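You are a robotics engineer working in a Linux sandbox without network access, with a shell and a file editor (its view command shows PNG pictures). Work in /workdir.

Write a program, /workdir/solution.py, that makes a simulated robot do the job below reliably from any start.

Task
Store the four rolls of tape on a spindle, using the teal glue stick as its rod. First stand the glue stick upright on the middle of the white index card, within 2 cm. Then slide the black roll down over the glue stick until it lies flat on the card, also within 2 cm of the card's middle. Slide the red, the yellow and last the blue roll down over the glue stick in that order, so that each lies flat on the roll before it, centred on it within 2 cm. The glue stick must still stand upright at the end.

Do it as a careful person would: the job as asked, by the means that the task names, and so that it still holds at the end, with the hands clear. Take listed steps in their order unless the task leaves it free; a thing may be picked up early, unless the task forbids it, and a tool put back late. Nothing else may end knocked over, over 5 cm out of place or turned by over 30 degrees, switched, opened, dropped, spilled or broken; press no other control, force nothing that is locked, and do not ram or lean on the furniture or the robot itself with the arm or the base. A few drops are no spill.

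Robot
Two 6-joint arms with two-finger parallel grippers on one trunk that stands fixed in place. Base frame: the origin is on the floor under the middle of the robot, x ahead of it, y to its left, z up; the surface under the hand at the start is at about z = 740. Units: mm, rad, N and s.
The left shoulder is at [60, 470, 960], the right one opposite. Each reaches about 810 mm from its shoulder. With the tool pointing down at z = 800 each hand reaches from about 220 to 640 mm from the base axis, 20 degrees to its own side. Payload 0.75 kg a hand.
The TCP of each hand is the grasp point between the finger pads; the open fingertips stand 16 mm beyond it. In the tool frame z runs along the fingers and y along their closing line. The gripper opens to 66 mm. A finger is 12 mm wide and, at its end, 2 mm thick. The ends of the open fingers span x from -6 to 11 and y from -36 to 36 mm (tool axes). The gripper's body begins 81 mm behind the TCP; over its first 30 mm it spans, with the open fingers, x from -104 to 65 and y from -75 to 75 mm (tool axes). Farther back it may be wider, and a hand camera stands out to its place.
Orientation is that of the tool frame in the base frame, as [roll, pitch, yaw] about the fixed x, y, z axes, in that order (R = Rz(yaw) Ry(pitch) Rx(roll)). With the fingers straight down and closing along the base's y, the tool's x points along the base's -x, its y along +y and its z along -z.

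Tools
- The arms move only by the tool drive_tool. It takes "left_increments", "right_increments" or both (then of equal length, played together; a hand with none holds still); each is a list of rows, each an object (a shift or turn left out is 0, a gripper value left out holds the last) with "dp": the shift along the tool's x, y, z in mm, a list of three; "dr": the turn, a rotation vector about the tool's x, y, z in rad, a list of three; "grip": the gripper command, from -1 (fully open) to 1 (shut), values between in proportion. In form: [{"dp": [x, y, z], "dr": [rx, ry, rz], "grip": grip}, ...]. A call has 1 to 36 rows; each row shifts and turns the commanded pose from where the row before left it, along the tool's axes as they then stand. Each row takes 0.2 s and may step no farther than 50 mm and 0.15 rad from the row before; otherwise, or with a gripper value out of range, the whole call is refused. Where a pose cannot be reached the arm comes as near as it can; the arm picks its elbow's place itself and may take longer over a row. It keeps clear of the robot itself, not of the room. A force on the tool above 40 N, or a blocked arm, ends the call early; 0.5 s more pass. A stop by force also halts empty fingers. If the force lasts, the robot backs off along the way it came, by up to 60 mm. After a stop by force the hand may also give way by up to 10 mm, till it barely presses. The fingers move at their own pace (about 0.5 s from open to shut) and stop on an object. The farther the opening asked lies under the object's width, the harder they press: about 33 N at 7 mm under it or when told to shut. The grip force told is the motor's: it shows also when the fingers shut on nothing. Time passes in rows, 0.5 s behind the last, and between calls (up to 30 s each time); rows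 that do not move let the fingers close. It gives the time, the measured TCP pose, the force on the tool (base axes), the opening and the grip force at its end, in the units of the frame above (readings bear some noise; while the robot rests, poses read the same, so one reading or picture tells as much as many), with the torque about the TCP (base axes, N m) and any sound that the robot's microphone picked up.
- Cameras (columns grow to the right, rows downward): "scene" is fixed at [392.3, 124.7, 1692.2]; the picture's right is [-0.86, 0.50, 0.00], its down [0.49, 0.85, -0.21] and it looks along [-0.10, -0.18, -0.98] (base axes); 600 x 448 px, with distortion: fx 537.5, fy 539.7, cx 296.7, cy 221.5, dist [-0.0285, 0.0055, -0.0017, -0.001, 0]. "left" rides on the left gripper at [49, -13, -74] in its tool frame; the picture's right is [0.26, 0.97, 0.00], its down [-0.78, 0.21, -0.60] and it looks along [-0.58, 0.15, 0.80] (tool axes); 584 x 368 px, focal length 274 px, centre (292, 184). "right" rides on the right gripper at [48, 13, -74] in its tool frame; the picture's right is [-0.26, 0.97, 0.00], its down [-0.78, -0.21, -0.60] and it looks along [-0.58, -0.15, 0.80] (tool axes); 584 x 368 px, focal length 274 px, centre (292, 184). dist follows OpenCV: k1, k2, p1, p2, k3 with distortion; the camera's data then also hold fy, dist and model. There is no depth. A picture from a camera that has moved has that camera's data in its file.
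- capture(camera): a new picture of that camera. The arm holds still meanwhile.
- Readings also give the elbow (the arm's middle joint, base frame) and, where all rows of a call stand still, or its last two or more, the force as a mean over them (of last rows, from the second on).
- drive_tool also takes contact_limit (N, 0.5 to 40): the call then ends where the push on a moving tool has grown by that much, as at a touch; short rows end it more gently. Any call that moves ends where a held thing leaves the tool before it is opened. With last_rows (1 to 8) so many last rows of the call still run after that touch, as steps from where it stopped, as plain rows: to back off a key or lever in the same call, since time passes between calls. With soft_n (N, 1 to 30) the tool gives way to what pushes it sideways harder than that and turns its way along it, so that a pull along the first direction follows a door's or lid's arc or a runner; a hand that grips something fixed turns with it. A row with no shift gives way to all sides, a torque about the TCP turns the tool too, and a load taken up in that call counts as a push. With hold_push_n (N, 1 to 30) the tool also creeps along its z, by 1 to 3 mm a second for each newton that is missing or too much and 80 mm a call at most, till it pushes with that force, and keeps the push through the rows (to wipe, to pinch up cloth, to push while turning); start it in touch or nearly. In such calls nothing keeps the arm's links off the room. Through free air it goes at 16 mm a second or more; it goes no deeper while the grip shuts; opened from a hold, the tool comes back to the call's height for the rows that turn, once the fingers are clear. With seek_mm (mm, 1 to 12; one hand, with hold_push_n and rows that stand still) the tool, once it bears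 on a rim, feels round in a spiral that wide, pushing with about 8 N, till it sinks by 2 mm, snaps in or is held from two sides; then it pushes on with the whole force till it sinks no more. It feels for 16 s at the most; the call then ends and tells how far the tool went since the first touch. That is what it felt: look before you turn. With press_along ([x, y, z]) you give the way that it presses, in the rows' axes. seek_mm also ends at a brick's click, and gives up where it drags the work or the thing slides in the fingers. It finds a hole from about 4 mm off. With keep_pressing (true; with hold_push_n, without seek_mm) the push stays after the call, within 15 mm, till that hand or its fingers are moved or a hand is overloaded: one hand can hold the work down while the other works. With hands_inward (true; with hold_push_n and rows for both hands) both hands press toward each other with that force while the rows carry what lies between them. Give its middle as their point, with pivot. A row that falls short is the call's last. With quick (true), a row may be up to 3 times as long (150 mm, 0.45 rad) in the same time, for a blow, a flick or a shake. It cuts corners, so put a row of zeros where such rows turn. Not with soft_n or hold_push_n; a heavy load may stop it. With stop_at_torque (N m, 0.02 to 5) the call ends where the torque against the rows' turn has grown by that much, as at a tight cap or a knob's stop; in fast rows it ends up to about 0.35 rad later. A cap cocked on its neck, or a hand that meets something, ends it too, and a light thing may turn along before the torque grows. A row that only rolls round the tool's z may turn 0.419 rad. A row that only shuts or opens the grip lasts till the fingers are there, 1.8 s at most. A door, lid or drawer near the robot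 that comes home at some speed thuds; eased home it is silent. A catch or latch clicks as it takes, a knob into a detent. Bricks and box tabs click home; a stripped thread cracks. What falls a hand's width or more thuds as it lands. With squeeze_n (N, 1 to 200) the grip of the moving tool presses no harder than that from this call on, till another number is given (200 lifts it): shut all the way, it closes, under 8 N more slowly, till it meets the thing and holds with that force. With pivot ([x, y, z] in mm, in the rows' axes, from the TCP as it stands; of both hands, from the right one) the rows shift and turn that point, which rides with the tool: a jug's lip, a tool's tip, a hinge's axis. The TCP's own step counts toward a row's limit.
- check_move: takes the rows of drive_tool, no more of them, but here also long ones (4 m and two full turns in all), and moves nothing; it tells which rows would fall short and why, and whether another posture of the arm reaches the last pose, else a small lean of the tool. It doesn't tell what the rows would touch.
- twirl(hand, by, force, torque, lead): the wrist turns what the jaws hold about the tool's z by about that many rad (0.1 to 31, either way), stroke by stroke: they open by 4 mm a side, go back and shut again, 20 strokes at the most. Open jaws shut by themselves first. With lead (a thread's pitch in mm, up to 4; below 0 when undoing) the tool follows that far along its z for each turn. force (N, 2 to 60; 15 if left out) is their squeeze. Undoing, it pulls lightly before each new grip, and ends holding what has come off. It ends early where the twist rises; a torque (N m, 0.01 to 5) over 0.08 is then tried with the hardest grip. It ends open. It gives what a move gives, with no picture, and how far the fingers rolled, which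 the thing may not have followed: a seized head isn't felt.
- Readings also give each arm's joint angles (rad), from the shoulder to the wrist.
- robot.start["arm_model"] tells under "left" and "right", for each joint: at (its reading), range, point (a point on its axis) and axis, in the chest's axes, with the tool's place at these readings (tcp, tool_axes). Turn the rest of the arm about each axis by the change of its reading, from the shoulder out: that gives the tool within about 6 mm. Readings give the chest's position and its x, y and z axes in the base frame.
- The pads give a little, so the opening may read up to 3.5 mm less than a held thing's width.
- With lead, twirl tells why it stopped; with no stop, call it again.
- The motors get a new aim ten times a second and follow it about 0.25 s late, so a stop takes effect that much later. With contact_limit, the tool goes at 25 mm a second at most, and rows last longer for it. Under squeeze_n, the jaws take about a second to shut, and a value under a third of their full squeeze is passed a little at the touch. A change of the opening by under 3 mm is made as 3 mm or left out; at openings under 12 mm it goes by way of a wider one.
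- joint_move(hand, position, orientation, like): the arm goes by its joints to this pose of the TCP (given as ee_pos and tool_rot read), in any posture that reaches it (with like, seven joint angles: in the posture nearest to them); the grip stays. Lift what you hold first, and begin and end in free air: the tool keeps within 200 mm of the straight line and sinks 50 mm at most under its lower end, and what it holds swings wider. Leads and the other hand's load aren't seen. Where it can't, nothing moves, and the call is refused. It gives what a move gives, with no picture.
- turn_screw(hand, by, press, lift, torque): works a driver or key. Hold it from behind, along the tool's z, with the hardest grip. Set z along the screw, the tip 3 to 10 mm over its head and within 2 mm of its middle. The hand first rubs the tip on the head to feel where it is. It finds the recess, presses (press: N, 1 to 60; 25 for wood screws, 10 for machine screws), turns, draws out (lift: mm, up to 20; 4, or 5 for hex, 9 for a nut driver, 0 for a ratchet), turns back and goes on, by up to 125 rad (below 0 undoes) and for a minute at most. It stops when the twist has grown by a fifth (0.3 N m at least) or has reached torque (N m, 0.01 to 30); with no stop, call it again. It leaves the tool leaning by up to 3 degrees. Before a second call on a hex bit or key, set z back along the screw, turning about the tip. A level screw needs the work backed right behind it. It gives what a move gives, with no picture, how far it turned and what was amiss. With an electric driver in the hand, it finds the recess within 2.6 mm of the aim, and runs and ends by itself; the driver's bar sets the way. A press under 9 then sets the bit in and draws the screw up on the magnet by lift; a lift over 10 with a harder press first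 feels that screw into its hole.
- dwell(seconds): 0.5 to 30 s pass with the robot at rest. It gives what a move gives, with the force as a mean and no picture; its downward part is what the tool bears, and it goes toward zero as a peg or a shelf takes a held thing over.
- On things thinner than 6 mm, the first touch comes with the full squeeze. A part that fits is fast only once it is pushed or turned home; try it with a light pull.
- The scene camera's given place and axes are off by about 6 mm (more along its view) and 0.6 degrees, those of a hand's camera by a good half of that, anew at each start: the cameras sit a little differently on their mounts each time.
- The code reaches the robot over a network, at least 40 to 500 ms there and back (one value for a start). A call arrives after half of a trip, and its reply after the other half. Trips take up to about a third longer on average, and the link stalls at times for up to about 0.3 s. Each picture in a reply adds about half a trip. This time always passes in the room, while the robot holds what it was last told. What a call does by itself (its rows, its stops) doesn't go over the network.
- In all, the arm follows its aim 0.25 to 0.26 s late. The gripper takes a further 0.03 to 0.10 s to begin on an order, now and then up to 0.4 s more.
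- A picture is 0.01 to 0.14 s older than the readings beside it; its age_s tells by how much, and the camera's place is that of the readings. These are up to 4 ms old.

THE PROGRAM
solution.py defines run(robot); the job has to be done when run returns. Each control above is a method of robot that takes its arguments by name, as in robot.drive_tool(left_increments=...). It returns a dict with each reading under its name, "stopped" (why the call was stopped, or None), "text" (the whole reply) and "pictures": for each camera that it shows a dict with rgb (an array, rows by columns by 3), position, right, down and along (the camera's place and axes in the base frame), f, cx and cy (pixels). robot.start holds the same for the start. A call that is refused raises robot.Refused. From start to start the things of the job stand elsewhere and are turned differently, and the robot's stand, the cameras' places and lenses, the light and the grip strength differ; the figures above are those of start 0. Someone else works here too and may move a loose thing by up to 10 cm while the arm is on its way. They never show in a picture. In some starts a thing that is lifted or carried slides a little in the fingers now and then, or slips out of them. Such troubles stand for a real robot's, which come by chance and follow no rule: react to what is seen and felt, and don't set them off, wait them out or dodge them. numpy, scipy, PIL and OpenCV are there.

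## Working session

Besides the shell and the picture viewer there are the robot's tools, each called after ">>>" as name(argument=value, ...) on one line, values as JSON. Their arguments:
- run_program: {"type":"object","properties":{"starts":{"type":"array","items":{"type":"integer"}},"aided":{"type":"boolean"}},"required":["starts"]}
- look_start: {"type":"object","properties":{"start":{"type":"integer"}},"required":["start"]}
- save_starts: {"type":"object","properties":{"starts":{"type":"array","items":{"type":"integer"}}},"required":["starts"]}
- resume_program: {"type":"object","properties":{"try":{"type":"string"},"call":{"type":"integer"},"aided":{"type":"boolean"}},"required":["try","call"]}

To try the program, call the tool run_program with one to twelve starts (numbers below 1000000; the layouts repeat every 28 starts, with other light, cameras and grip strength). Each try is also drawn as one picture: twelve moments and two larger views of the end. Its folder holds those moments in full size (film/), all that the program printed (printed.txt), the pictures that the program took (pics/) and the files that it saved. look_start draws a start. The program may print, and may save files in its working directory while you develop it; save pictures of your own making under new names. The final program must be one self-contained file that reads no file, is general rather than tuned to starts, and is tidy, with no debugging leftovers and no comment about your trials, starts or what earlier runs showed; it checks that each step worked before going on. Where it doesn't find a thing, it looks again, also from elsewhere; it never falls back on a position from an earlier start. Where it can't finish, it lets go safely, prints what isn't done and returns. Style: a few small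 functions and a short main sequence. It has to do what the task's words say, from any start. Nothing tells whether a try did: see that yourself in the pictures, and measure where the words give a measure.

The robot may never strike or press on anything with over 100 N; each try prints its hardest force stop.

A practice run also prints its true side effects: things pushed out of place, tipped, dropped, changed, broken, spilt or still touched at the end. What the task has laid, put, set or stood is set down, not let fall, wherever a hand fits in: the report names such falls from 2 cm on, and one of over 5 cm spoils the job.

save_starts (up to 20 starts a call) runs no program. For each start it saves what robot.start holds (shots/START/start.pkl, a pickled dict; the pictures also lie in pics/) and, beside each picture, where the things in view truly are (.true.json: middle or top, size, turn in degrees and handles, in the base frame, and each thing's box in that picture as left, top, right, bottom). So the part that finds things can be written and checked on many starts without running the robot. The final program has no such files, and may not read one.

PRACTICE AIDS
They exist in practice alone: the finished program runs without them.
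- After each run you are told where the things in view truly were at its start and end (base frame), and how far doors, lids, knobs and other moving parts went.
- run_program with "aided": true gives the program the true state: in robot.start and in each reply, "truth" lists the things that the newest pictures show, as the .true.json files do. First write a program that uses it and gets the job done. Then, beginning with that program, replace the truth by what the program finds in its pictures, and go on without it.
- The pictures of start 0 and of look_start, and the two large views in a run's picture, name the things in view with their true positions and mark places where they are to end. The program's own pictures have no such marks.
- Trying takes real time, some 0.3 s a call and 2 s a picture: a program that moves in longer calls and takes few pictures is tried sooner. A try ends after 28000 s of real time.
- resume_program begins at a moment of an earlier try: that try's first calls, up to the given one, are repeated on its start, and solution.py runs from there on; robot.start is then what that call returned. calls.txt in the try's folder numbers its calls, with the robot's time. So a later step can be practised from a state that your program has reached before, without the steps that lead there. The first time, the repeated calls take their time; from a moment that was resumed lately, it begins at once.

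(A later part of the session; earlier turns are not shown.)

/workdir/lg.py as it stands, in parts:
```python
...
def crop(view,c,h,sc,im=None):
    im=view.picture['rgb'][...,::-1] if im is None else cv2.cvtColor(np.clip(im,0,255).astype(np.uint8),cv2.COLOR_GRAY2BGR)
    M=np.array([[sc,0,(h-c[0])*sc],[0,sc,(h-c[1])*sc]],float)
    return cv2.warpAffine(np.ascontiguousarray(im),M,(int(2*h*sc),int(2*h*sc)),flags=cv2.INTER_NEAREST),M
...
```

>>> run_program(starts=[1003,2011,3020,4029,5038,6047,7056,8065,9074,10083])

```text
start 1003: the program ran to its end; ended at 599 s after 258 calls; force stops 0; side effects: none; picture: runs/026_start1003/film.png
truly, at the start (base frame, mm): glue stick middle [420.0, 150.0, 781.0], turned -90.0 degrees; index card middle [276.0, 39.0, 740.0], turned -7.0 degrees; insulating tape roll middle [417.0, -65.0, 749.0], turned -78.0 degrees; insulating tape roll middle [487.0, -179.0, 749.0], turned -167.0 degrees; insulating tape roll middle [324.0, -85.0, 749.0], turned -96.0 degrees; insulating tape roll middle [261.0, 185.0, 749.0], turned -112.0 degrees; glue stick cap middle [420.0, 150.0, 820.0], turned -90.0 degrees; kitchen scale tare button middle [528.0, -71.0, 759.0], slid to -0.0 (shut 0.0, open 2.0); large gear wheel middle [545.0, 209.0, 825.0], turned -90.0 degrees; large gear wheel middle [541.0, 255.0, 825.0], turned -90.0 degrees; large gear wheel middle [573.0, 234.0, 825.0], turned -90.0 degrees; kitchen scale middle [610.0, -10.0, 749.0], turned -86.0 degrees; five-hole strut middle [546.0, 325.0, 826.0], turned 10.0 degrees; five-hole strut middle [545.0, 341.0, 826.0], turned 7.0 degrees; dust cloth middle [543.0, -426.0, 741.0], its own corners [[447.0, -332.0, 741.0], [445.0, -519.0, 742.0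], [632.0, -513.0, 744.0], [634.0, -326.0, 743.0]], 95% lying open; bent strut middle [681.0, 262.0, 834.0], turned -44.0 degrees
truly, at the end (base frame, mm): glue stick middle [278.0, 36.0, 781.0], turned -136.0 degrees; index card middle [276.0, 39.0, 740.0], turned -7.0 degrees; insulating tape roll middle [279.0, 39.0, 750.0], turned -63.0 degrees; insulating tape roll middle [278.0, 37.0, 769.0], turned -137.0 degrees; insulating tape roll middle [279.0, 36.0, 788.0], turned -96.0 degrees; insulating tape roll middle [279.0, 34.0, 807.0], turned -112.0 degrees; computer power button middle [649.0, -450.0, 970.0], slid to -0.0 (shut 0.0, open 2.0); dust cloth middle [543.0, -426.0, 741.0], its own corners [[447.0, -332.0, 741.0], [445.0, -519.0, 742.0], [632.0, -513.0, 744.0], [634.0, -326.0, 743.0]], 95% lying open; sorting tray middle [627.0, 372.0, 840.0], turned -86.0 degrees; parts tub middle [627.0, 372.0, 805.0], turned -86.0 degrees
truly, parts that move: kitchen scale tare button slides from 0 (shut) to 2 (open) mm: -0 at the start, -0 to -0 on the way, -0 at the end; computer power button slides from 0 (shut) to 2 (open) mm: -0 at the start, -0 to -0 on the way, -0 at the end

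start 2011: the program ran to its end; ended at 591 s after 260 calls; force stops 0; side effects: none; picture: runs/026_start2011/film.png
truly, at the start (base frame, mm): glue stick middle [420.0, 150.0, 781.0], turned -90.0 degrees; index card middle [276.0, 39.0, 740.0], turned -7.0 degrees; insulating tape roll middle [417.0, -65.0, 749.0], turned -78.0 degrees; insulating tape roll middle [487.0, -179.0, 749.0], turned -167.0 degrees; insulating tape roll middle [324.0, -85.0, 749.0], turned -96.0 degrees; insulating tape roll middle [261.0, 185.0, 749.0], turned -112.0 degrees; glue stick cap middle [420.0, 150.0, 820.0], turned -90.0 degrees; large gear wheel middle [545.0, 209.0, 825.0], turned -90.0 degrees; large gear wheel middle [541.0, 255.0, 825.0], turned -90.0 degrees; large gear wheel middle [573.0, 234.0, 825.0], turned -90.0 degrees; five-hole strut middle [546.0, 325.0, 826.0], turned 10.0 degrees; five-hole strut middle [545.0, 341.0, 826.0], turned 7.0 degrees; five-hole strut middle [544.0, 357.0, 826.0], turned 4.0 degrees; four-hole strut middle [666.0, 205.0, 826.0], turned 2.0 degrees; kitchen scale tare button middle [528.0, -71.0, 759.0], slid to -0.0 (shut 0.0, open 2.0); square axle middle [679.0, 222.0, 831.0], turned 47.0 degrees
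truly, at the end (base frame, mm): index card middle [276.0, 39.0, 740.0], turned -7.0 degrees; insulating tape roll middle [278.0, 41.0, 750.0], turned -63.0 degrees; insulating tape roll middle [277.0, 39.0, 769.0], turned -137.0 degrees; insulating tape roll middle [277.0, 38.0, 788.0], turned -84.0 degrees; insulating tape roll middle [278.0, 38.0, 807.0], turned -112.0 degrees; plastic bag middle [534.0, 476.0, 886.0]; large gear wheel middle [522.0, 515.0, 825.0], turned -90.0 degrees; five-hole strut middle [544.0, 357.0, 826.0], turned 4.0 degrees; five-hole strut middle [545.0, 341.0, 826.0], turned 7.0 degrees; five-hole strut middle [546.0, 325.0, 826.0], turned 10.0 degrees; dust cloth middle [543.0, -426.0, 741.0], its own corners [[447.0, -332.0, 741.0], [445.0, -519.0, 742.0], [632.0, -513.0, 744.0], [634.0, -326.0, 743.0]], 95% lying open; small model wheel middle [625.0, 497.0, 831.0], turned -90.0 degrees; joining pin middle [625.0, 528.0, 824.0], turned 24.0 degrees; sorting tray middle [627.0, 372.0, 840.0], turned -86.0 degrees; joining pin middle [643.0, 538.0, 824.0], turned 70.0 degrees; three-hole strut middle [652.0, 494.0, 826.0], turned -86.0 degrees
truly, parts that move: kitchen scale tare button slides from 0 (shut) to 2 (open) mm: -0 at the start, -0 to -0 on the way, -0 at the end; computer power button slides from 0 (shut) to 2 (open) mm: -0 at the start, -0 to -0 on the way, -0 at the end

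start 3020: the program ran to its end; ended at 537 s after 228 calls; force stops 0; side effects: none; picture: runs/026_start3020/film.png
truly, at the start (base frame, mm): glue stick middle [470.0, 150.0, 781.0], turned -90.0 degrees; index card middle [337.0, 25.0, 740.0], turned -1.0 degrees; insulating tape roll middle [454.0, -66.0, 749.0], turned 79.0 degrees; insulating tape roll middle [423.0, -267.0, 749.0], turned 125.0 degrees; insulating tape roll middle [270.0, -91.0, 749.0], turned -129.0 degrees; insulating tape roll middle [302.0, 257.0, 749.0], turned 0.0 degrees; glue stick cap middle [470.0, 150.0, 820.0], turned -90.0 degrees; large gear wheel middle [595.0, 209.0, 825.0], turned -90.0 degrees; kitchen scale tare button middle [578.0, -71.0, 759.0], slid to -0.0 (shut 0.0, open 2.0); large gear wheel middle [623.0, 234.0, 825.0], turned -90.0 degrees; five-hole strut middle [596.0, 325.0, 826.0], turned 10.0 degrees; five-hole strut middle [595.0, 341.0, 826.0], turned 7.0 degrees; kitchen scale middle [660.0, -10.0, 749.0], turned -86.0 degrees; square axle middle [729.0, 222.0, 831.0], turned 47.0 degrees; bent strut middle [728.0, 220.0, 826.0], turned 125.0 degrees; three-hole strut middle [695.0, 333.0, 834.0], turned -154.0 degrees
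truly, at the end (base frame, mm): index card middle [337.0, 25.0, 740.0], turned -1.0 degrees; insulating tape roll middle [339.0, 25.0, 750.0], turned 94.0 degrees; insulating tape roll middle [339.0, 25.0, 769.0], turned 156.0 degrees; insulating tape roll middle [339.0, 25.0, 788.0], turned -130.0 degrees; insulating tape roll middle [338.0, 25.0, 807.0], turned -16.0 degrees; plastic bag middle [584.0, 476.0, 886.0]; large gear wheel middle [572.0, 515.0, 825.0], turned -90.0 degrees; five-hole strut middle [594.0, 357.0, 826.0], turned 4.0 degrees; five-hole strut middle [595.0, 341.0, 826.0], turned 7.0 degrees; five-hole strut middle [596.0, 325.0, 826.0], turned 10.0 degrees; dust cloth middle [593.0, -426.0, 741.0], its own corners [[497.0, -332.0, 741.0], [495.0, -519.0, 742.0], [682.0, -513.0, 744.0], [684.0, -326.0, 743.0]], 95% lying open; small model wheel middle [675.0, 497.0, 831.0], turned -90.0 degrees; large gear wheel middle [591.0, 255.0, 825.0], turned -90.0 degrees; sorting tray middle [677.0, 372.0, 840.0], turned -86.0 degrees; parts tub middle [677.0, 372.0, 805.0], turned -86.0 degrees; large gear wheel middle [595.0, 209.0, 825.0], turned -90.0 degrees
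truly, parts that move: kitchen scale tare button slides from 0 (shut) to 2 (open) mm: -0 at the start, -0 to -0 on the way, -0 at the end; computer power button slides from 0 (shut) to 2 (open) mm: -0 at the start, -0 to -0 on the way, -0 at the end

start 4029: the program ran to its end; ended at 550 s after 246 calls; force stops 0; side effects: none; picture: runs/026_start4029/film.png
truly, at the start (base frame, mm): glue stick middle [470.0, 100.0, 781.0], turned -90.0 degrees; index card middle [326.0, 50.0, 740.0], turned -1.0 degrees; insulating tape roll middle [490.0, -77.0, 749.0], turned 110.0 degrees; insulating tape roll middle [580.0, -266.0, 749.0], turned -137.0 degrees; insulating tape roll middle [327.0, -136.0, 749.0], turned -138.0 degrees; insulating tape roll middle [353.0, 200.0, 749.0], turned -69.0 degrees; glue stick cap middle [470.0, 100.0, 820.0], turned -90.0 degrees; large gear wheel middle [591.0, 205.0, 825.0], turned -90.0 degrees; large gear wheel middle [595.0, 159.0, 825.0], turned -90.0 degrees; five-hole strut middle [596.0, 275.0, 826.0], turned 10.0 degrees; large gear wheel middle [623.0, 184.0, 825.0], turned -90.0 degrees; five-hole strut middle [595.0, 291.0, 826.0], turned 7.0 degrees; five-hole strut middle [594.0, 307.0, 826.0], turned 4.0 degrees; kitchen scale tare button middle [578.0, -121.0, 759.0], slid to -0.0 (shut 0.0, open 2.0); plastic bag middle [584.0, 426.0, 886.0]; three-hole strut middle [670.0, 286.0, 826.0], turned 103.0 degrees
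truly, at the end (base frame, mm): index card middle [326.0, 50.0, 740.0], turned -1.0 degrees; insulating tape roll middle [329.0, 51.0, 750.0], turned 125.0 degrees; insulating tape roll middle [329.0, 51.0, 769.0], turned -87.0 degrees; insulating tape roll middle [328.0, 52.0, 788.0], turned -127.0 degrees; insulating tape roll middle [328.0, 49.0, 807.0], turned -104.0 degrees; plastic bag middle [584.0, 426.0, 886.0]; large gear wheel middle [572.0, 465.0, 825.0], turned -90.0 degrees; small gear wheel middle [637.0, 432.0, 825.0], turned -90.0 degrees; five-hole strut middle [594.0, 307.0, 826.0], turned 4.0 degrees; dust cloth middle [593.0, -476.0, 741.0], its own corners [[497.0, -382.0, 741.0], [495.0, -569.0, 742.0], [682.0, -563.0, 744.0], [684.0, -376.0, 743.0]], 95% lying open; five-hole strut middle [595.0, 291.0, 826.0], turned 7.0 degrees; joining pin middle [675.0, 478.0, 824.0], turned 24.0 degrees; small model wheel middle [675.0, 447.0, 831.0], turned -90.0 degrees; five-hole strut middle [596.0, 275.0, 826.0], turned 10.0 degrees; three-hole strut middle [702.0, 444.0, 826.0], turned -86.0 degrees; sorting tray middle [677.0, 322.0, 840.0], turned -86.0 degrees
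truly, parts that move: kitchen scale tare button slides from 0 (shut) to 2 (open) mm: -0 at the start, -0 to -0 on the way, -0 at the end

start 5038: the program ran to its end; ended at 670 s after 284 calls; force stops 0; side effects: none; picture: runs/026_start5038/film.png
truly, at the start (base frame, mm): glue stick middle [420.0, 100.0, 781.0], turned -90.0 degrees; index card middle [318.0, 49.0, 740.0], turned 166.0 degrees; insulating tape roll middle [431.0, -86.0, 749.0], turned 105.0 degrees; insulating tape roll middle [319.0, -237.0, 749.0], turned 44.0 degrees; insulating tape roll middle [258.0, -120.0, 749.0], turned 148.0 degrees; insulating tape roll middle [299.0, 219.0, 749.0], turned 43.0 degrees; glue stick cap middle [420.0, 100.0, 820.0], turned -90.0 degrees; kitchen scale tare button middle [528.0, -121.0, 759.0], slid to -0.0 (shut 0.0, open 2.0); large gear wheel middle [545.0, 159.0, 825.0], turned -90.0 degrees; large gear wheel middle [541.0, 205.0, 825.0], turned -90.0 degrees; large gear wheel middle [573.0, 184.0, 825.0], turned -90.0 degrees; five-hole strut middle [546.0, 275.0, 826.0], turned 10.0 degrees; five-hole strut middle [545.0, 291.0, 826.0], turned 7.0 degrees; kitchen scale middle [610.0, -60.0, 749.0], turned -86.0 degrees; five-hole strut middle [544.0, 307.0, 826.0], turned 4.0 degrees; plastic bag middle [534.0, 426.0, 886.0]
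truly, at the end (base frame, mm): index card middle [318.0, 49.0, 740.0], turned 166.0 degrees; insulating tape roll middle [321.0, 49.0, 750.0], turned 104.0 degrees; insulating tape roll middle [321.0, 47.0, 769.0], turned 59.0 degrees; insulating tape roll middle [321.0, 47.0, 788.0], turned 148.0 degrees; insulating tape roll middle [320.0, 46.0, 807.0], turned 28.0 degrees; plastic bag middle [534.0, 426.0, 886.0]; large gear wheel middle [522.0, 465.0, 825.0], turned -90.0 degrees; computer power button middle [649.0, -500.0, 970.0], slid to -0.0 (shut 0.0, open 2.0); five-hole strut middle [544.0, 307.0, 826.0], turned 4.0 degrees; five-hole strut middle [545.0, 291.0, 826.0], turned 7.0 degrees; small model wheel middle [625.0, 447.0, 831.0], turned -90.0 degrees; dust cloth middle [543.0, -476.0, 741.0], its own corners [[447.0, -382.0, 741.0], [445.0, -569.0, 742.0], [632.0, -563.0, 744.0], [634.0, -376.0, 743.0]], 95% lying open; five-hole strut middle [546.0, 275.0, 826.0], turned 10.0 degrees; sorting tray middle [627.0, 322.0, 840.0], turned -86.0 degrees; parts tub middle [627.0, 322.0, 805.0], turned -86.0 degrees; large gear wheel middle [541.0, 205.0, 825.0], turned -90.0 degrees
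truly, parts that move: kitchen scale tare button slides from 0 (shut) to 2 (open) mm: -0 at the start, -0 to -0 on the way, -0 at the end; computer power button slides from 0 (shut) to 2 (open) mm: -0 at the start, -0 to -0 on the way, -0 at the end

start 6047: the program ran to its end; ended at 578 s after 253 calls; force stops 0; side effects: none; picture: runs/026_start6047/film.png
truly, at the start (base frame, mm): glue stick middle [420.0, 100.0, 781.0], turned -90.0 degrees; index card middle [275.0, -26.0, 740.0], turned 9.0 degrees; insulating tape roll middle [422.0, -51.0, 749.0], turned -89.0 degrees; insulating tape roll middle [490.0, -257.0, 749.0], turned -89.0 degrees; insulating tape roll middle [339.0, -140.0, 749.0], turned -74.0 degrees; insulating tape roll middle [317.0, 84.0, 749.0], turned -138.0 degrees; glue stick cap middle [420.0, 100.0, 820.0], turned -90.0 degrees; large gear wheel middle [545.0, 159.0, 825.0], turned -90.0 degrees; large gear wheel middle [541.0, 205.0, 825.0], turned -90.0 degrees; large gear wheel middle [573.0, 184.0, 825.0], turned -90.0 degrees; five-hole strut middle [546.0, 275.0, 826.0], turned 10.0 degrees; five-hole strut middle [545.0, 291.0, 826.0], turned 7.0 degrees; kitchen scale tare button middle [528.0, -121.0, 759.0], slid to -0.0 (shut 0.0, open 2.0); five-hole strut middle [544.0, 307.0, 826.0], turned 4.0 degrees; four-hole strut middle [666.0, 155.0, 826.0], turned 2.0 degrees; square axle middle [679.0, 172.0, 831.0], turned 47.0 degrees
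truly, at the end (base frame, mm): index card middle [275.0, -26.0, 740.0], turned 9.0 degrees; insulating tape roll middle [279.0, -24.0, 750.0], turned -105.0 degrees; insulating tape roll middle [277.0, -27.0, 769.0], turned -55.0 degrees; insulating tape roll middle [277.0, -27.0, 788.0], turned -59.0 degrees; insulating tape roll middle [277.0, -27.0, 807.0], turned -137.0 degrees; plastic bag middle [534.0, 426.0, 886.0]; large gear wheel middle [522.0, 465.0, 825.0], turned -90.0 degrees; five-hole strut middle [544.0, 307.0, 826.0], turned 4.0 degrees; dust cloth middle [543.0, -476.0, 741.0], its own corners [[447.0, -382.0, 741.0], [446.0, -569.0, 742.0], [632.0, -563.0, 744.0], [634.0, -376.0, 743.0]], 95% lying open; five-hole strut middle [545.0, 291.0, 826.0], turned 7.0 degrees; small model wheel middle [625.0, 447.0, 831.0], turned -90.0 degrees; five-hole strut middle [546.0, 275.0, 826.0], turned 10.0 degrees; three-hole strut middle [652.0, 444.0, 826.0], turned -86.0 degrees; sorting tray middle [627.0, 322.0, 840.0], turned -86.0 degrees; square axle middle [626.0, 299.0, 828.0], turned 121.0 degrees; large gear wheel middle [541.0, 205.0, 825.0], turned -90.0 degrees
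truly, parts that move: kitchen scale tare button slides from 0 (shut) to 2 (open) mm: -0 at the start, -0 to -0 on the way, -0 at the end; computer power button slides from 0 (shut) to 2 (open) mm: -0 at the start, -0 to -0 on the way, -0 at the end

start 7056: the program ran to its end; ended at 591 s after 268 calls; force stops 0; side effects: none; picture: runs/026_start7056/film.png
truly, at the start (base frame, mm): glue stick middle [470.0, 100.0, 781.0], turned -90.0 degrees; index card middle [310.0, 22.0, 740.0], turned -158.0 degrees; insulating tape roll middle [460.0, -107.0, 749.0], turned 8.0 degrees; insulating tape roll middle [487.0, -255.0, 749.0], turned 8.0 degrees; insulating tape roll middle [296.0, -168.0, 749.0], turned -162.0 degrees; insulating tape roll middle [412.0, 187.0, 749.0], turned -116.0 degrees; glue stick cap middle [470.0, 100.0, 820.0], turned -90.0 degrees; large gear wheel middle [623.0, 184.0, 825.0], turned -90.0 degrees; five-hole strut middle [596.0, 275.0, 826.0], turned 10.0 degrees; five-hole strut middle [595.0, 291.0, 826.0], turned 7.0 degrees; kitchen scale tare button middle [578.0, -121.0, 759.0], slid to -0.0 (shut 0.0, open 2.0); five-hole strut middle [594.0, 307.0, 826.0], turned 4.0 degrees; plastic bag middle [584.0, 426.0, 886.0]; bent strut middle [692.0, 289.0, 836.0], turned 91.0 degrees; sorting tray middle [677.0, 322.0, 840.0], turned -86.0 degrees; kitchen scale middle [660.0, -60.0, 749.0], turned -86.0 degrees
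truly, at the end (base frame, mm): glue stick middle [311.0, 21.0, 781.0], turned -135.0 degrees; index card middle [310.0, 22.0, 740.0], turned -158.0 degrees; insulating tape roll middle [311.0, 20.0, 750.0], turned 44.0 degrees; insulating tape roll middle [312.0, 21.0, 769.0], turned 39.0 degrees; insulating tape roll middle [311.0, 20.0, 788.0], turned -166.0 degrees; insulating tape roll middle [311.0, 20.0, 807.0], turned -111.0 degrees; dust cloth middle [593.0, -476.0, 741.0], its own corners [[497.0, -382.0, 741.0], [495.0, -569.0, 742.0], [682.0, -563.0, 744.0], [684.0, -376.0, 743.0]], 95% lying open; sorting tray middle [677.0, 322.0, 840.0], turned -86.0 degrees; parts tub middle [677.0, 322.0, 805.0], turned -86.0 degrees
truly, parts that move: kitchen scale tare button slides from 0 (shut) to 2 (open) mm: -0 at the start, -0 to -0 on the way, -0 at the end; computer power button slides from 0 (shut) to 2 (open) mm: -0 at the start, -0 to -0 on the way, -0 at the end

start 8065: the program ran to its end; ended at 652 s after 286 calls; force stops 0; side effects: none; picture: runs/026_start8065/film.png
truly, at the start (base frame, mm): glue stick middle [420.0, 50.0, 781.0], turned -90.0 degrees; index card middle [293.0, -60.0, 740.0], turned 160.0 degrees; insulating tape roll middle [438.0, -159.0, 749.0], turned 136.0 degrees; insulating tape roll middle [415.0, -336.0, 749.0], turned -20.0 degrees; insulating tape roll middle [296.0, -282.0, 749.0], turned 110.0 degrees; insulating tape roll middle [368.0, 213.0, 749.0], turned 125.0 degrees; glue stick cap middle [420.0, 50.0, 820.0], turned -90.0 degrees; large gear wheel middle [545.0, 109.0, 825.0], turned -90.0 degrees; large gear wheel middle [541.0, 155.0, 825.0], turned -90.0 degrees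; large gear wheel middle [573.0, 134.0, 825.0], turned -90.0 degrees; five-hole strut middle [546.0, 225.0, 826.0], turned 10.0 degrees; kitchen scale tare button middle [528.0, -171.0, 759.0], slid to -0.0 (shut 0.0, open 2.0); five-hole strut middle [545.0, 241.0, 826.0], turned 7.0 degrees; five-hole strut middle [544.0, 257.0, 826.0], turned 4.0 degrees; three-hole strut middle [620.0, 236.0, 826.0], turned 103.0 degrees; four-hole strut middle [666.0, 105.0, 826.0], turned 2.0 degrees
truly, at the end (base frame, mm): index card middle [293.0, -60.0, 740.0], turned 160.0 degrees; insulating tape roll middle [295.0, -59.0, 750.0], turned 158.0 degrees; insulating tape roll middle [295.0, -59.0, 769.0], turned 42.0 degrees; insulating tape roll middle [294.0, -60.0, 788.0], turned 165.0 degrees; insulating tape roll middle [294.0, -60.0, 807.0], turned 171.0 degrees; plastic bag middle [534.0, 376.0, 886.0]; computer power button middle [649.0, -550.0, 970.0], slid to -0.0 (shut 0.0, open 2.0); dust cloth middle [543.0, -526.0, 741.0], its own corners [[447.0, -432.0, 741.0], [445.0, -619.0, 742.0], [632.0, -613.0, 744.0], [634.0, -426.0, 743.0]], 95% lying open; five-hole strut middle [544.0, 257.0, 826.0], turned 4.0 degrees; five-hole strut middle [545.0, 241.0, 826.0], turned 7.0 degrees; five-hole strut middle [546.0, 225.0, 826.0], turned 10.0 degrees; sorting tray middle [627.0, 272.0, 840.0], turned -86.0 degrees; square axle middle [626.0, 249.0, 828.0], turned 121.0 degrees; parts tub middle [627.0, 272.0, 805.0], turned -86.0 degrees; three-hole strut middle [620.0, 236.0, 826.0], turned 103.0 degrees; large gear wheel middle [541.0, 155.0, 825.0], turned -90.0 degrees
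truly, parts that move: kitchen scale tare button slides from 0 (shut) to 2 (open) mm: -0 at the start, -0 to -0 on the way, -0 at the end; computer power button slides from 0 (shut) to 2 (open) mm: -0 at the start, -0 to -0 on the way, -0 at the end

start 9074: the program ran to its end; ended at 588 s after 244 calls; force stops 0; side effects: none; picture: runs/026_start9074/film.png
truly, at the start (base frame, mm): glue stick middle [420.0, 50.0, 781.0], turned -90.0 degrees; index card middle [295.0, -71.0, 740.0], turned -35.0 degrees; insulating tape roll middle [415.0, -233.0, 749.0], turned -145.0 degrees; insulating tape roll middle [439.0, -352.0, 749.0], turned 6.0 degrees; insulating tape roll middle [301.0, -253.0, 749.0], turned 168.0 degrees; insulating tape roll middle [303.0, 170.0, 749.0], turned 123.0 degrees; glue stick cap middle [420.0, 50.0, 820.0], turned -90.0 degrees; large gear wheel middle [573.0, 134.0, 825.0], turned -90.0 degrees; five-hole strut middle [545.0, 241.0, 826.0], turned 7.0 degrees; five-hole strut middle [544.0, 257.0, 826.0], turned 4.0 degrees; kitchen scale tare button middle [528.0, -171.0, 759.0], slid to -0.0 (shut 0.0, open 2.0); kitchen scale middle [610.0, -110.0, 749.0], turned -86.0 degrees; bent strut middle [642.0, 239.0, 836.0], turned 91.0 degrees; dust cloth middle [543.0, -526.0, 741.0], its own corners [[447.0, -432.0, 741.0], [446.0, -619.0, 742.0], [632.0, -613.0, 744.0], [634.0, -426.0, 743.0]], 95% lying open; bent strut middle [680.0, 221.0, 837.0], turned -75.0 degrees; sorting tray middle [627.0, 272.0, 840.0], turned -86.0 degrees
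truly, at the end (base frame, mm): index card middle [295.0, -71.0, 740.0], turned -35.0 degrees; insulating tape roll middle [296.0, -70.0, 750.0], turned -115.0 degrees; insulating tape roll middle [297.0, -70.0, 769.0], turned 50.0 degrees; insulating tape roll middle [297.0, -70.0, 788.0], turned -177.0 degrees; insulating tape roll middle [296.0, -71.0, 807.0], turned 123.0 degrees; plastic bag middle [534.0, 376.0, 886.0]; large gear wheel middle [522.0, 415.0, 825.0], turned -90.0 degrees; dust cloth middle [543.0, -526.0, 741.0], its own corners [[447.0, -432.0, 741.0], [446.0, -619.0, 742.0], [632.0, -613.0, 744.0], [634.0, -426.0, 743.0]], 95% lying open; small model wheel middle [625.0, 397.0, 831.0], turned -90.0 degrees; five-hole strut middle [544.0, 257.0, 826.0], turned 4.0 degrees; five-hole strut middle [545.0, 241.0, 826.0], turned 7.0 degrees; five-hole strut middle [546.0, 225.0, 826.0], turned 10.0 degrees; sorting tray middle [627.0, 272.0, 840.0], turned -86.0 degrees; paper box middle [574.0, 706.0, 763.0], turned -145.0 degrees; parts tub middle [627.0, 272.0, 805.0], turned -86.0 degrees; square axle middle [719.0, 413.0, 833.0], turned 90.0 degrees
truly, parts that move: kitchen scale tare button slides from 0 (shut) to 2 (open) mm: -0 at the start, -0 to -0 on the way, -0 at the end; computer power button slides from 0 (shut) to 2 (open) mm: -0 at the start, -0 to -0 on the way, -0 at the end

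start 10083: the program ran to its end; ended at 549 s after 235 calls; force stops 0; side effects: none; picture: runs/026_start10083/film.png
truly, at the start (base frame, mm): glue stick middle [370.0, 50.0, 781.0], turned -90.0 degrees; index card middle [254.0, -98.0, 740.0], turned -77.0 degrees; insulating tape roll middle [355.0, -141.0, 749.0], turned 134.0 degrees; insulating tape roll middle [338.0, -281.0, 749.0], turned 163.0 degrees; insulating tape roll middle [242.0, -222.0, 749.0], turned 156.0 degrees; insulating tape roll middle [302.0, 209.0, 749.0], turned 15.0 degrees; glue stick cap middle [370.0, 50.0, 820.0], turned -90.0 degrees; large gear wheel middle [495.0, 109.0, 825.0], turned -90.0 degrees; large gear wheel middle [491.0, 155.0, 825.0], turned -90.0 degrees; large gear wheel middle [523.0, 134.0, 825.0], turned -90.0 degrees; kitchen scale tare button middle [478.0, -171.0, 759.0], slid to -0.0 (shut 0.0, open 2.0); dust cloth middle [493.0, -526.0, 741.0], its own corners [[397.0, -432.0, 741.0], [395.0, -619.0, 742.0], [582.0, -613.0, 744.0], [584.0, -426.0, 743.0]], 95% lying open; five-hole strut middle [496.0, 225.0, 826.0], turned 10.0 degrees; five-hole strut middle [495.0, 241.0, 826.0], turned 7.0 degrees; five-hole strut middle [494.0, 257.0, 826.0], turned 4.0 degrees; four-hole strut middle [616.0, 105.0, 826.0], turned 2.0 degrees
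truly, at the end (base frame, mm): index card middle [254.0, -98.0, 740.0], turned -77.0 degrees; insulating tape roll middle [255.0, -99.0, 750.0], turned 152.0 degrees; insulating tape roll middle [255.0, -99.0, 769.0], turned -167.0 degrees; insulating tape roll middle [255.0, -99.0, 788.0], turned -174.0 degrees; insulating tape roll middle [254.0, -100.0, 807.0], turned -30.0 degrees; plastic bag middle [484.0, 376.0, 886.0]; large gear wheel middle [472.0, 415.0, 825.0], turned -90.0 degrees; computer power button middle [599.0, -550.0, 970.0], slid to -0.0 (shut 0.0, open 2.0); dust cloth middle [493.0, -526.0, 741.0], its own corners [[397.0, -432.0, 741.0], [395.0, -619.0, 742.0], [582.0, -613.0, 744.0], [584.0, -426.0, 743.0]], 95% lying open; small model wheel middle [575.0, 397.0, 831.0], turned -90.0 degrees; joining pin middle [593.0, 438.0, 824.0], turned 70.0 degrees; five-hole strut middle [494.0, 257.0, 826.0], turned 4.0 degrees; three-hole strut middle [602.0, 394.0, 826.0], turned -86.0 degrees; five-hole strut middle [495.0, 241.0, 826.0], turned 7.0 degrees; five-hole strut middle [496.0, 225.0, 826.0], turned 10.0 degrees; sorting tray middle [577.0, 272.0, 840.0], turned -86.0 degrees
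truly, parts that move: kitchen scale tare button slides from 0 (shut) to 2 (open) mm: -0 at the start, -0 to -0 on the way, -0 at the end; computer power button slides from 0 (shut) to 2 (open) mm: -0 at the start, -0 to -0 on the way, -0 at the end
```

```bash
cd /workdir && for d in runs/026_start*; do echo "== $d printed: $(wc -c < $d/printed.txt)"; ls $d/pics/*.png | xargs -n1 basename | sed 's/.png//' | awk -F_ '{printf "%s", ($2=="scene"? " |"$1"| " : substr($2,1,1))} END {print ""}'; done
python3 - <<'EOF'
import glob, os
from PIL import Image, ImageDraw
S = Image.new('RGB', (1750, 700))
for i, d in enumerate(sorted(glob.glob('/workdir/runs/026_start*'))):
    f = [f for f in sorted(glob.glob(d + '/pics/*.png')) if 'scene' not in f][-1]
    im = Image.open(f).convert('RGB').point(lambda v: int(255 * (v / 255) ** 0.7)).crop((202, 40, 382, 220)).resize((350, 350), Image.LANCZOS)
    ImageDraw.Draw(im).text((4, 335), os.path.basename(d) + ' ' + os.path.basename(f), fill=(255, 255, 0))
    S.paste(im, (i % 5 * 350, i // 5 * 350))
S.save('/tmp/ends2.png')
EOF
```

```text
== runs/026_start1003 printed: 0
lr |000|  |005| rrrrrr |033| llllll |061|  |062|  |063| lllllll |094|  |095| rrrrrrrrrrrr |155| rrrrrrrrrrrr |206| rrrrrrrrrrr |247| lllllllllll |299| 
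== runs/026_start10083 printed: 0
lr |000|  |005| rrrrrr |033| lllll |057|  |058|  |059| rrrrrrr |093|  |094| rrrrrrrrrrrrrr |145| rrrrrrrrrrrr |187| rrrrrrrrrrr |230| lllllllllll |270| 
== runs/026_start2011 printed: 0
lr |000|  |005| rrrrrr |033| llllll |061|  |062|  |063| lllllll |092|  |093| rrrrrrrrrrrr |139| rrrrrrrrrrrr |185| rrrr |207| rr |219| rrrrrrrrrrr |261| lllllllllll |300| 
== runs/026_start3020 printed: 0
lr |000|  |005| rrrrrr |033| llllll |061|  |062|  |063| lllllll |095|  |096| rrrrrrrrrrrr |144| rrrrrrrrrrrr |193| rrrrrrrrrrr |229| lllllllllll |265| 
== runs/026_start4029 printed: 0
lr |000|  |005| rrrrrr |033| llllll |061|  |062|  |063| lllllll |096|  |097| rrrrrrrrrrrr |145| rrrrrrrrrrrr |193| rrrrrrrrrrr |231| ll |243| lllllllllll |284| 
== runs/026_start5038 printed: 0
lr |000|  |005| rrrrrr |034| llllll |062|  |063|  |064| lllllll |097|  |098| rr |111| rrrrrrrrrrrr |172| rrrrrrrrrrrr |227| rrrrrrrrrrr |280| lllllllllll |325| 
== runs/026_start6047 printed: 0
lr |000|  |005| rrrrrr |033| llllll |061|  |062|  |063| lllllll |095|  |096| rrrr |118| rrrrrrrrrrrr |161| rrrrrrrrrrrr |209| rrrrrrrrrrr |250| lllllllllll |293| 
== runs/026_start7056 printed: 0
lr |000|  |005| rrrrrr |033| llllll |061|  |062|  |063| lllllll |093|  |094| rrrr |116| rrrrrrrrrrrr |168| rrrrrrrrrrrr |217| rrrrrrrrrrr |268| lllllllllll |308| 
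== runs/026_start8065 printed: 0
lr |000|  |005| rrrrrr |033| llllll |060|  |061|  |062| lllllll |094|  |095| rrrrrrrrrrrr |140| rr |152| rrrrrrrrrrrr |204| rrrr |222| rrrrrrrrrrr |263| llll |285| lllllllllll |323| 
== runs/026_start9074 printed: 0
lr |000|  |005| rrrrrr |033| llllll |062|  |063|  |064| lllllll |098|  |099| rrrrrrrrrrrr |146| rrrrrrrrrrrr |192| rrrrrrrrrrr |236| lllllllllll |281| 
```

View /tmp/ends2.png

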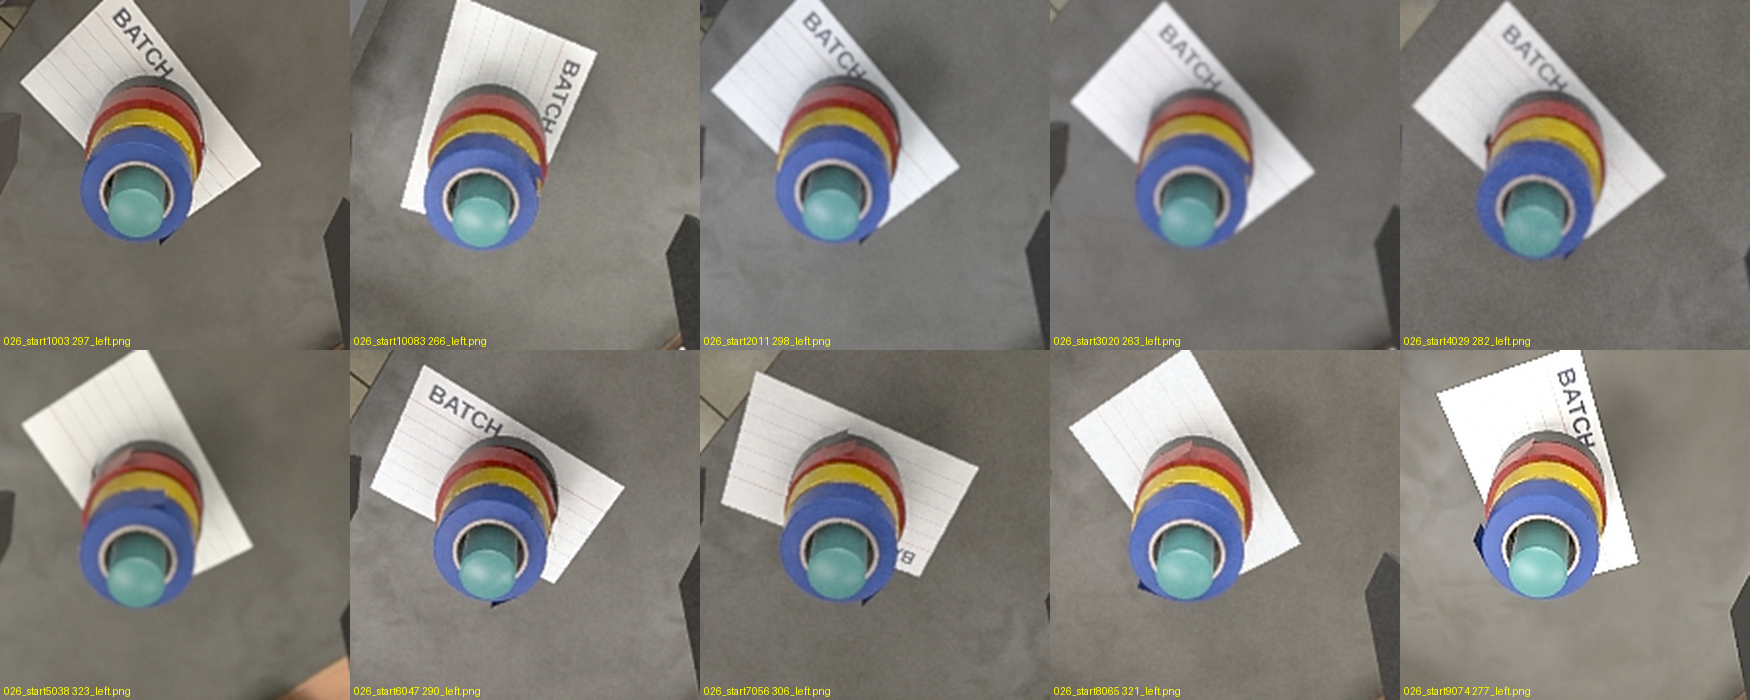

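```bash
cd /workdir && python3 - <<'EOF'
import glob, os
from PIL import Image, ImageDraw
def sheet(rows, n, out):
    W,H = 290,183
    S = Image.new('RGB', (W*n, H*len(rows)))
    for r,(s,lo) in enumerate(rows):
        fs = [f for f in sorted(glob.glob(f'/workdir/runs/026_start{s}/pics/*.png')) if int(os.path.basename(f)[:3])>=lo][:n]
        for i,f in enumerate(fs):
            im = Image.open(f).convert('RGB').point(lambda v: int(255 * (v / 255) ** 0.7)).resize((W,H))
            ImageDraw.Draw(im).text((4, 4), f'{s} ' + os.path.basename(f), fill=(255, 255, 0))
            S.paste(im,(i*W,r*H))
    S.save(out)
sheet([(2011,185),(6047,96),(7056,94),(8065,204),(8065,263)], 6, '/tmp/ev2.png')
sheet([(10083,94),(2011,207),(4029,231),(5038,98),(8065,140)], 4, '/tmp/ev3.png')
EOF
md5sum solution.py; grep -n -E "open\(|pickle|note\(|DEV|truth|imwrite" solution.py; grep -n "print(" solution.py
```

```text
a821f368cf69e867a5de22d7366266f8  solution.py
1047:            print(f"Stopped, as {trouble}. Not done:", "; ".join(name for name, _ in steps[done:]))
```

View /tmp/ev2.png

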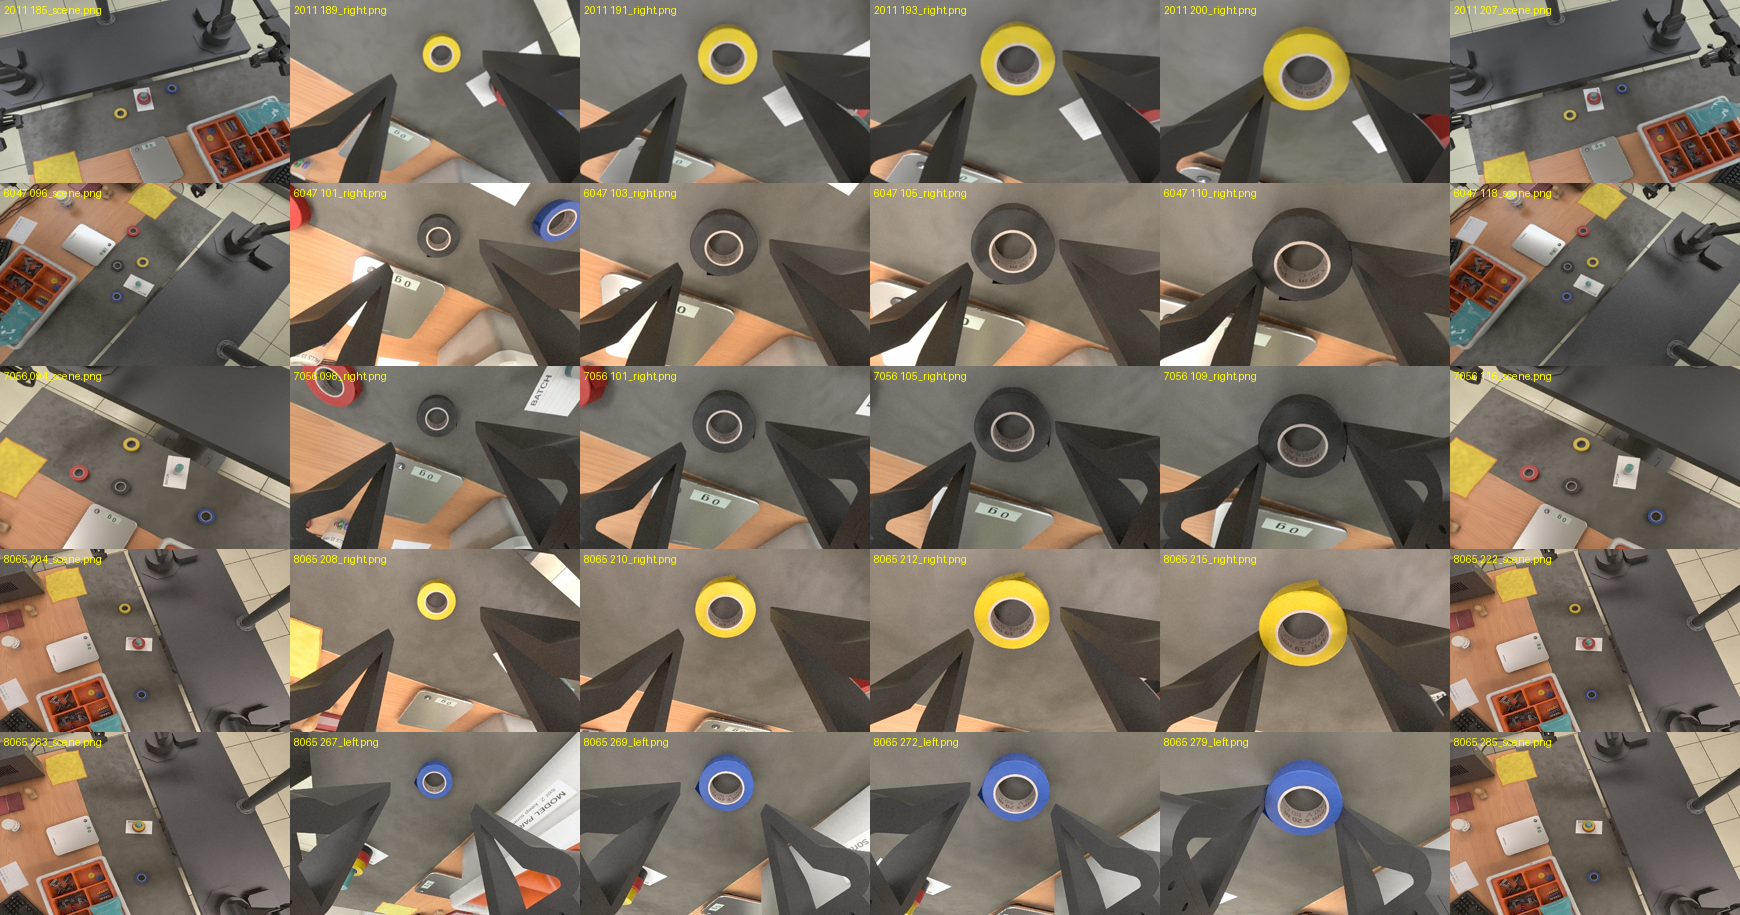

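View /tmp/ev3.png

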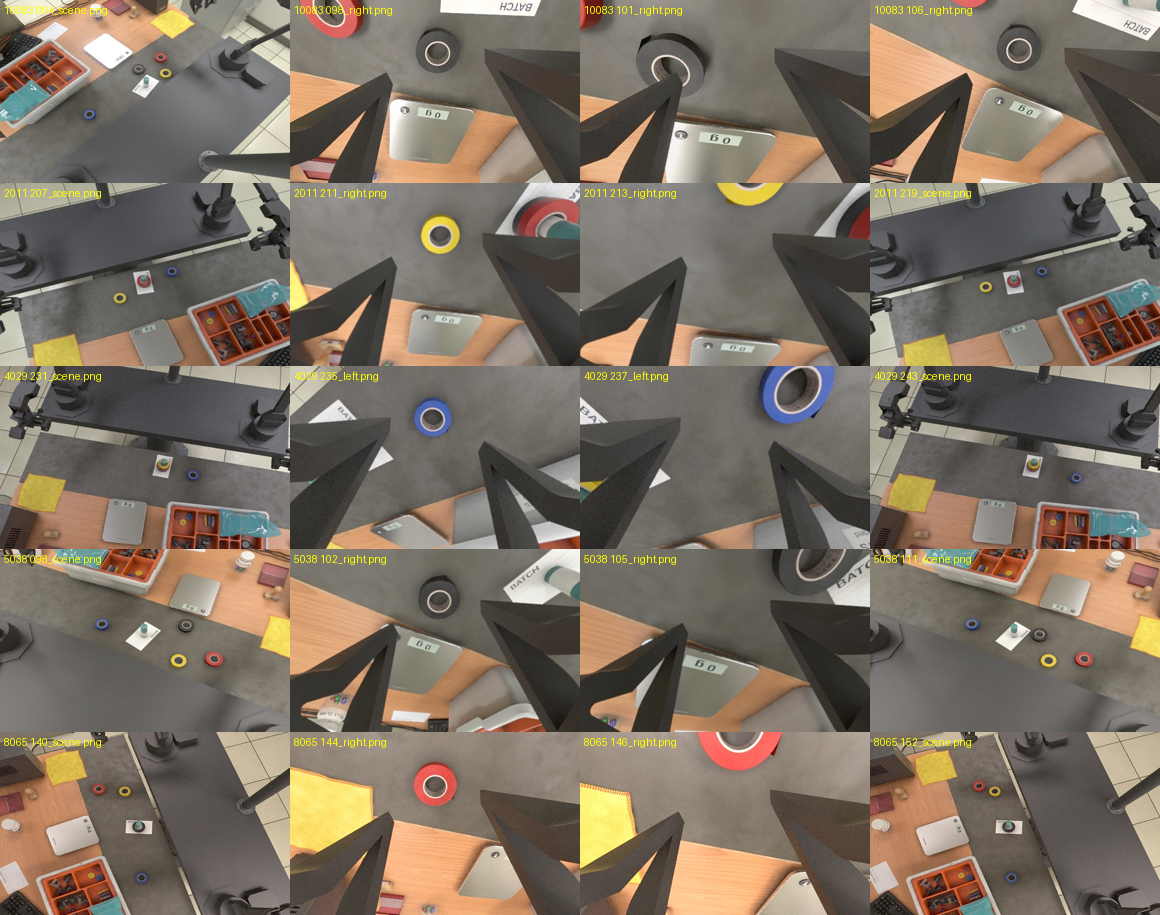

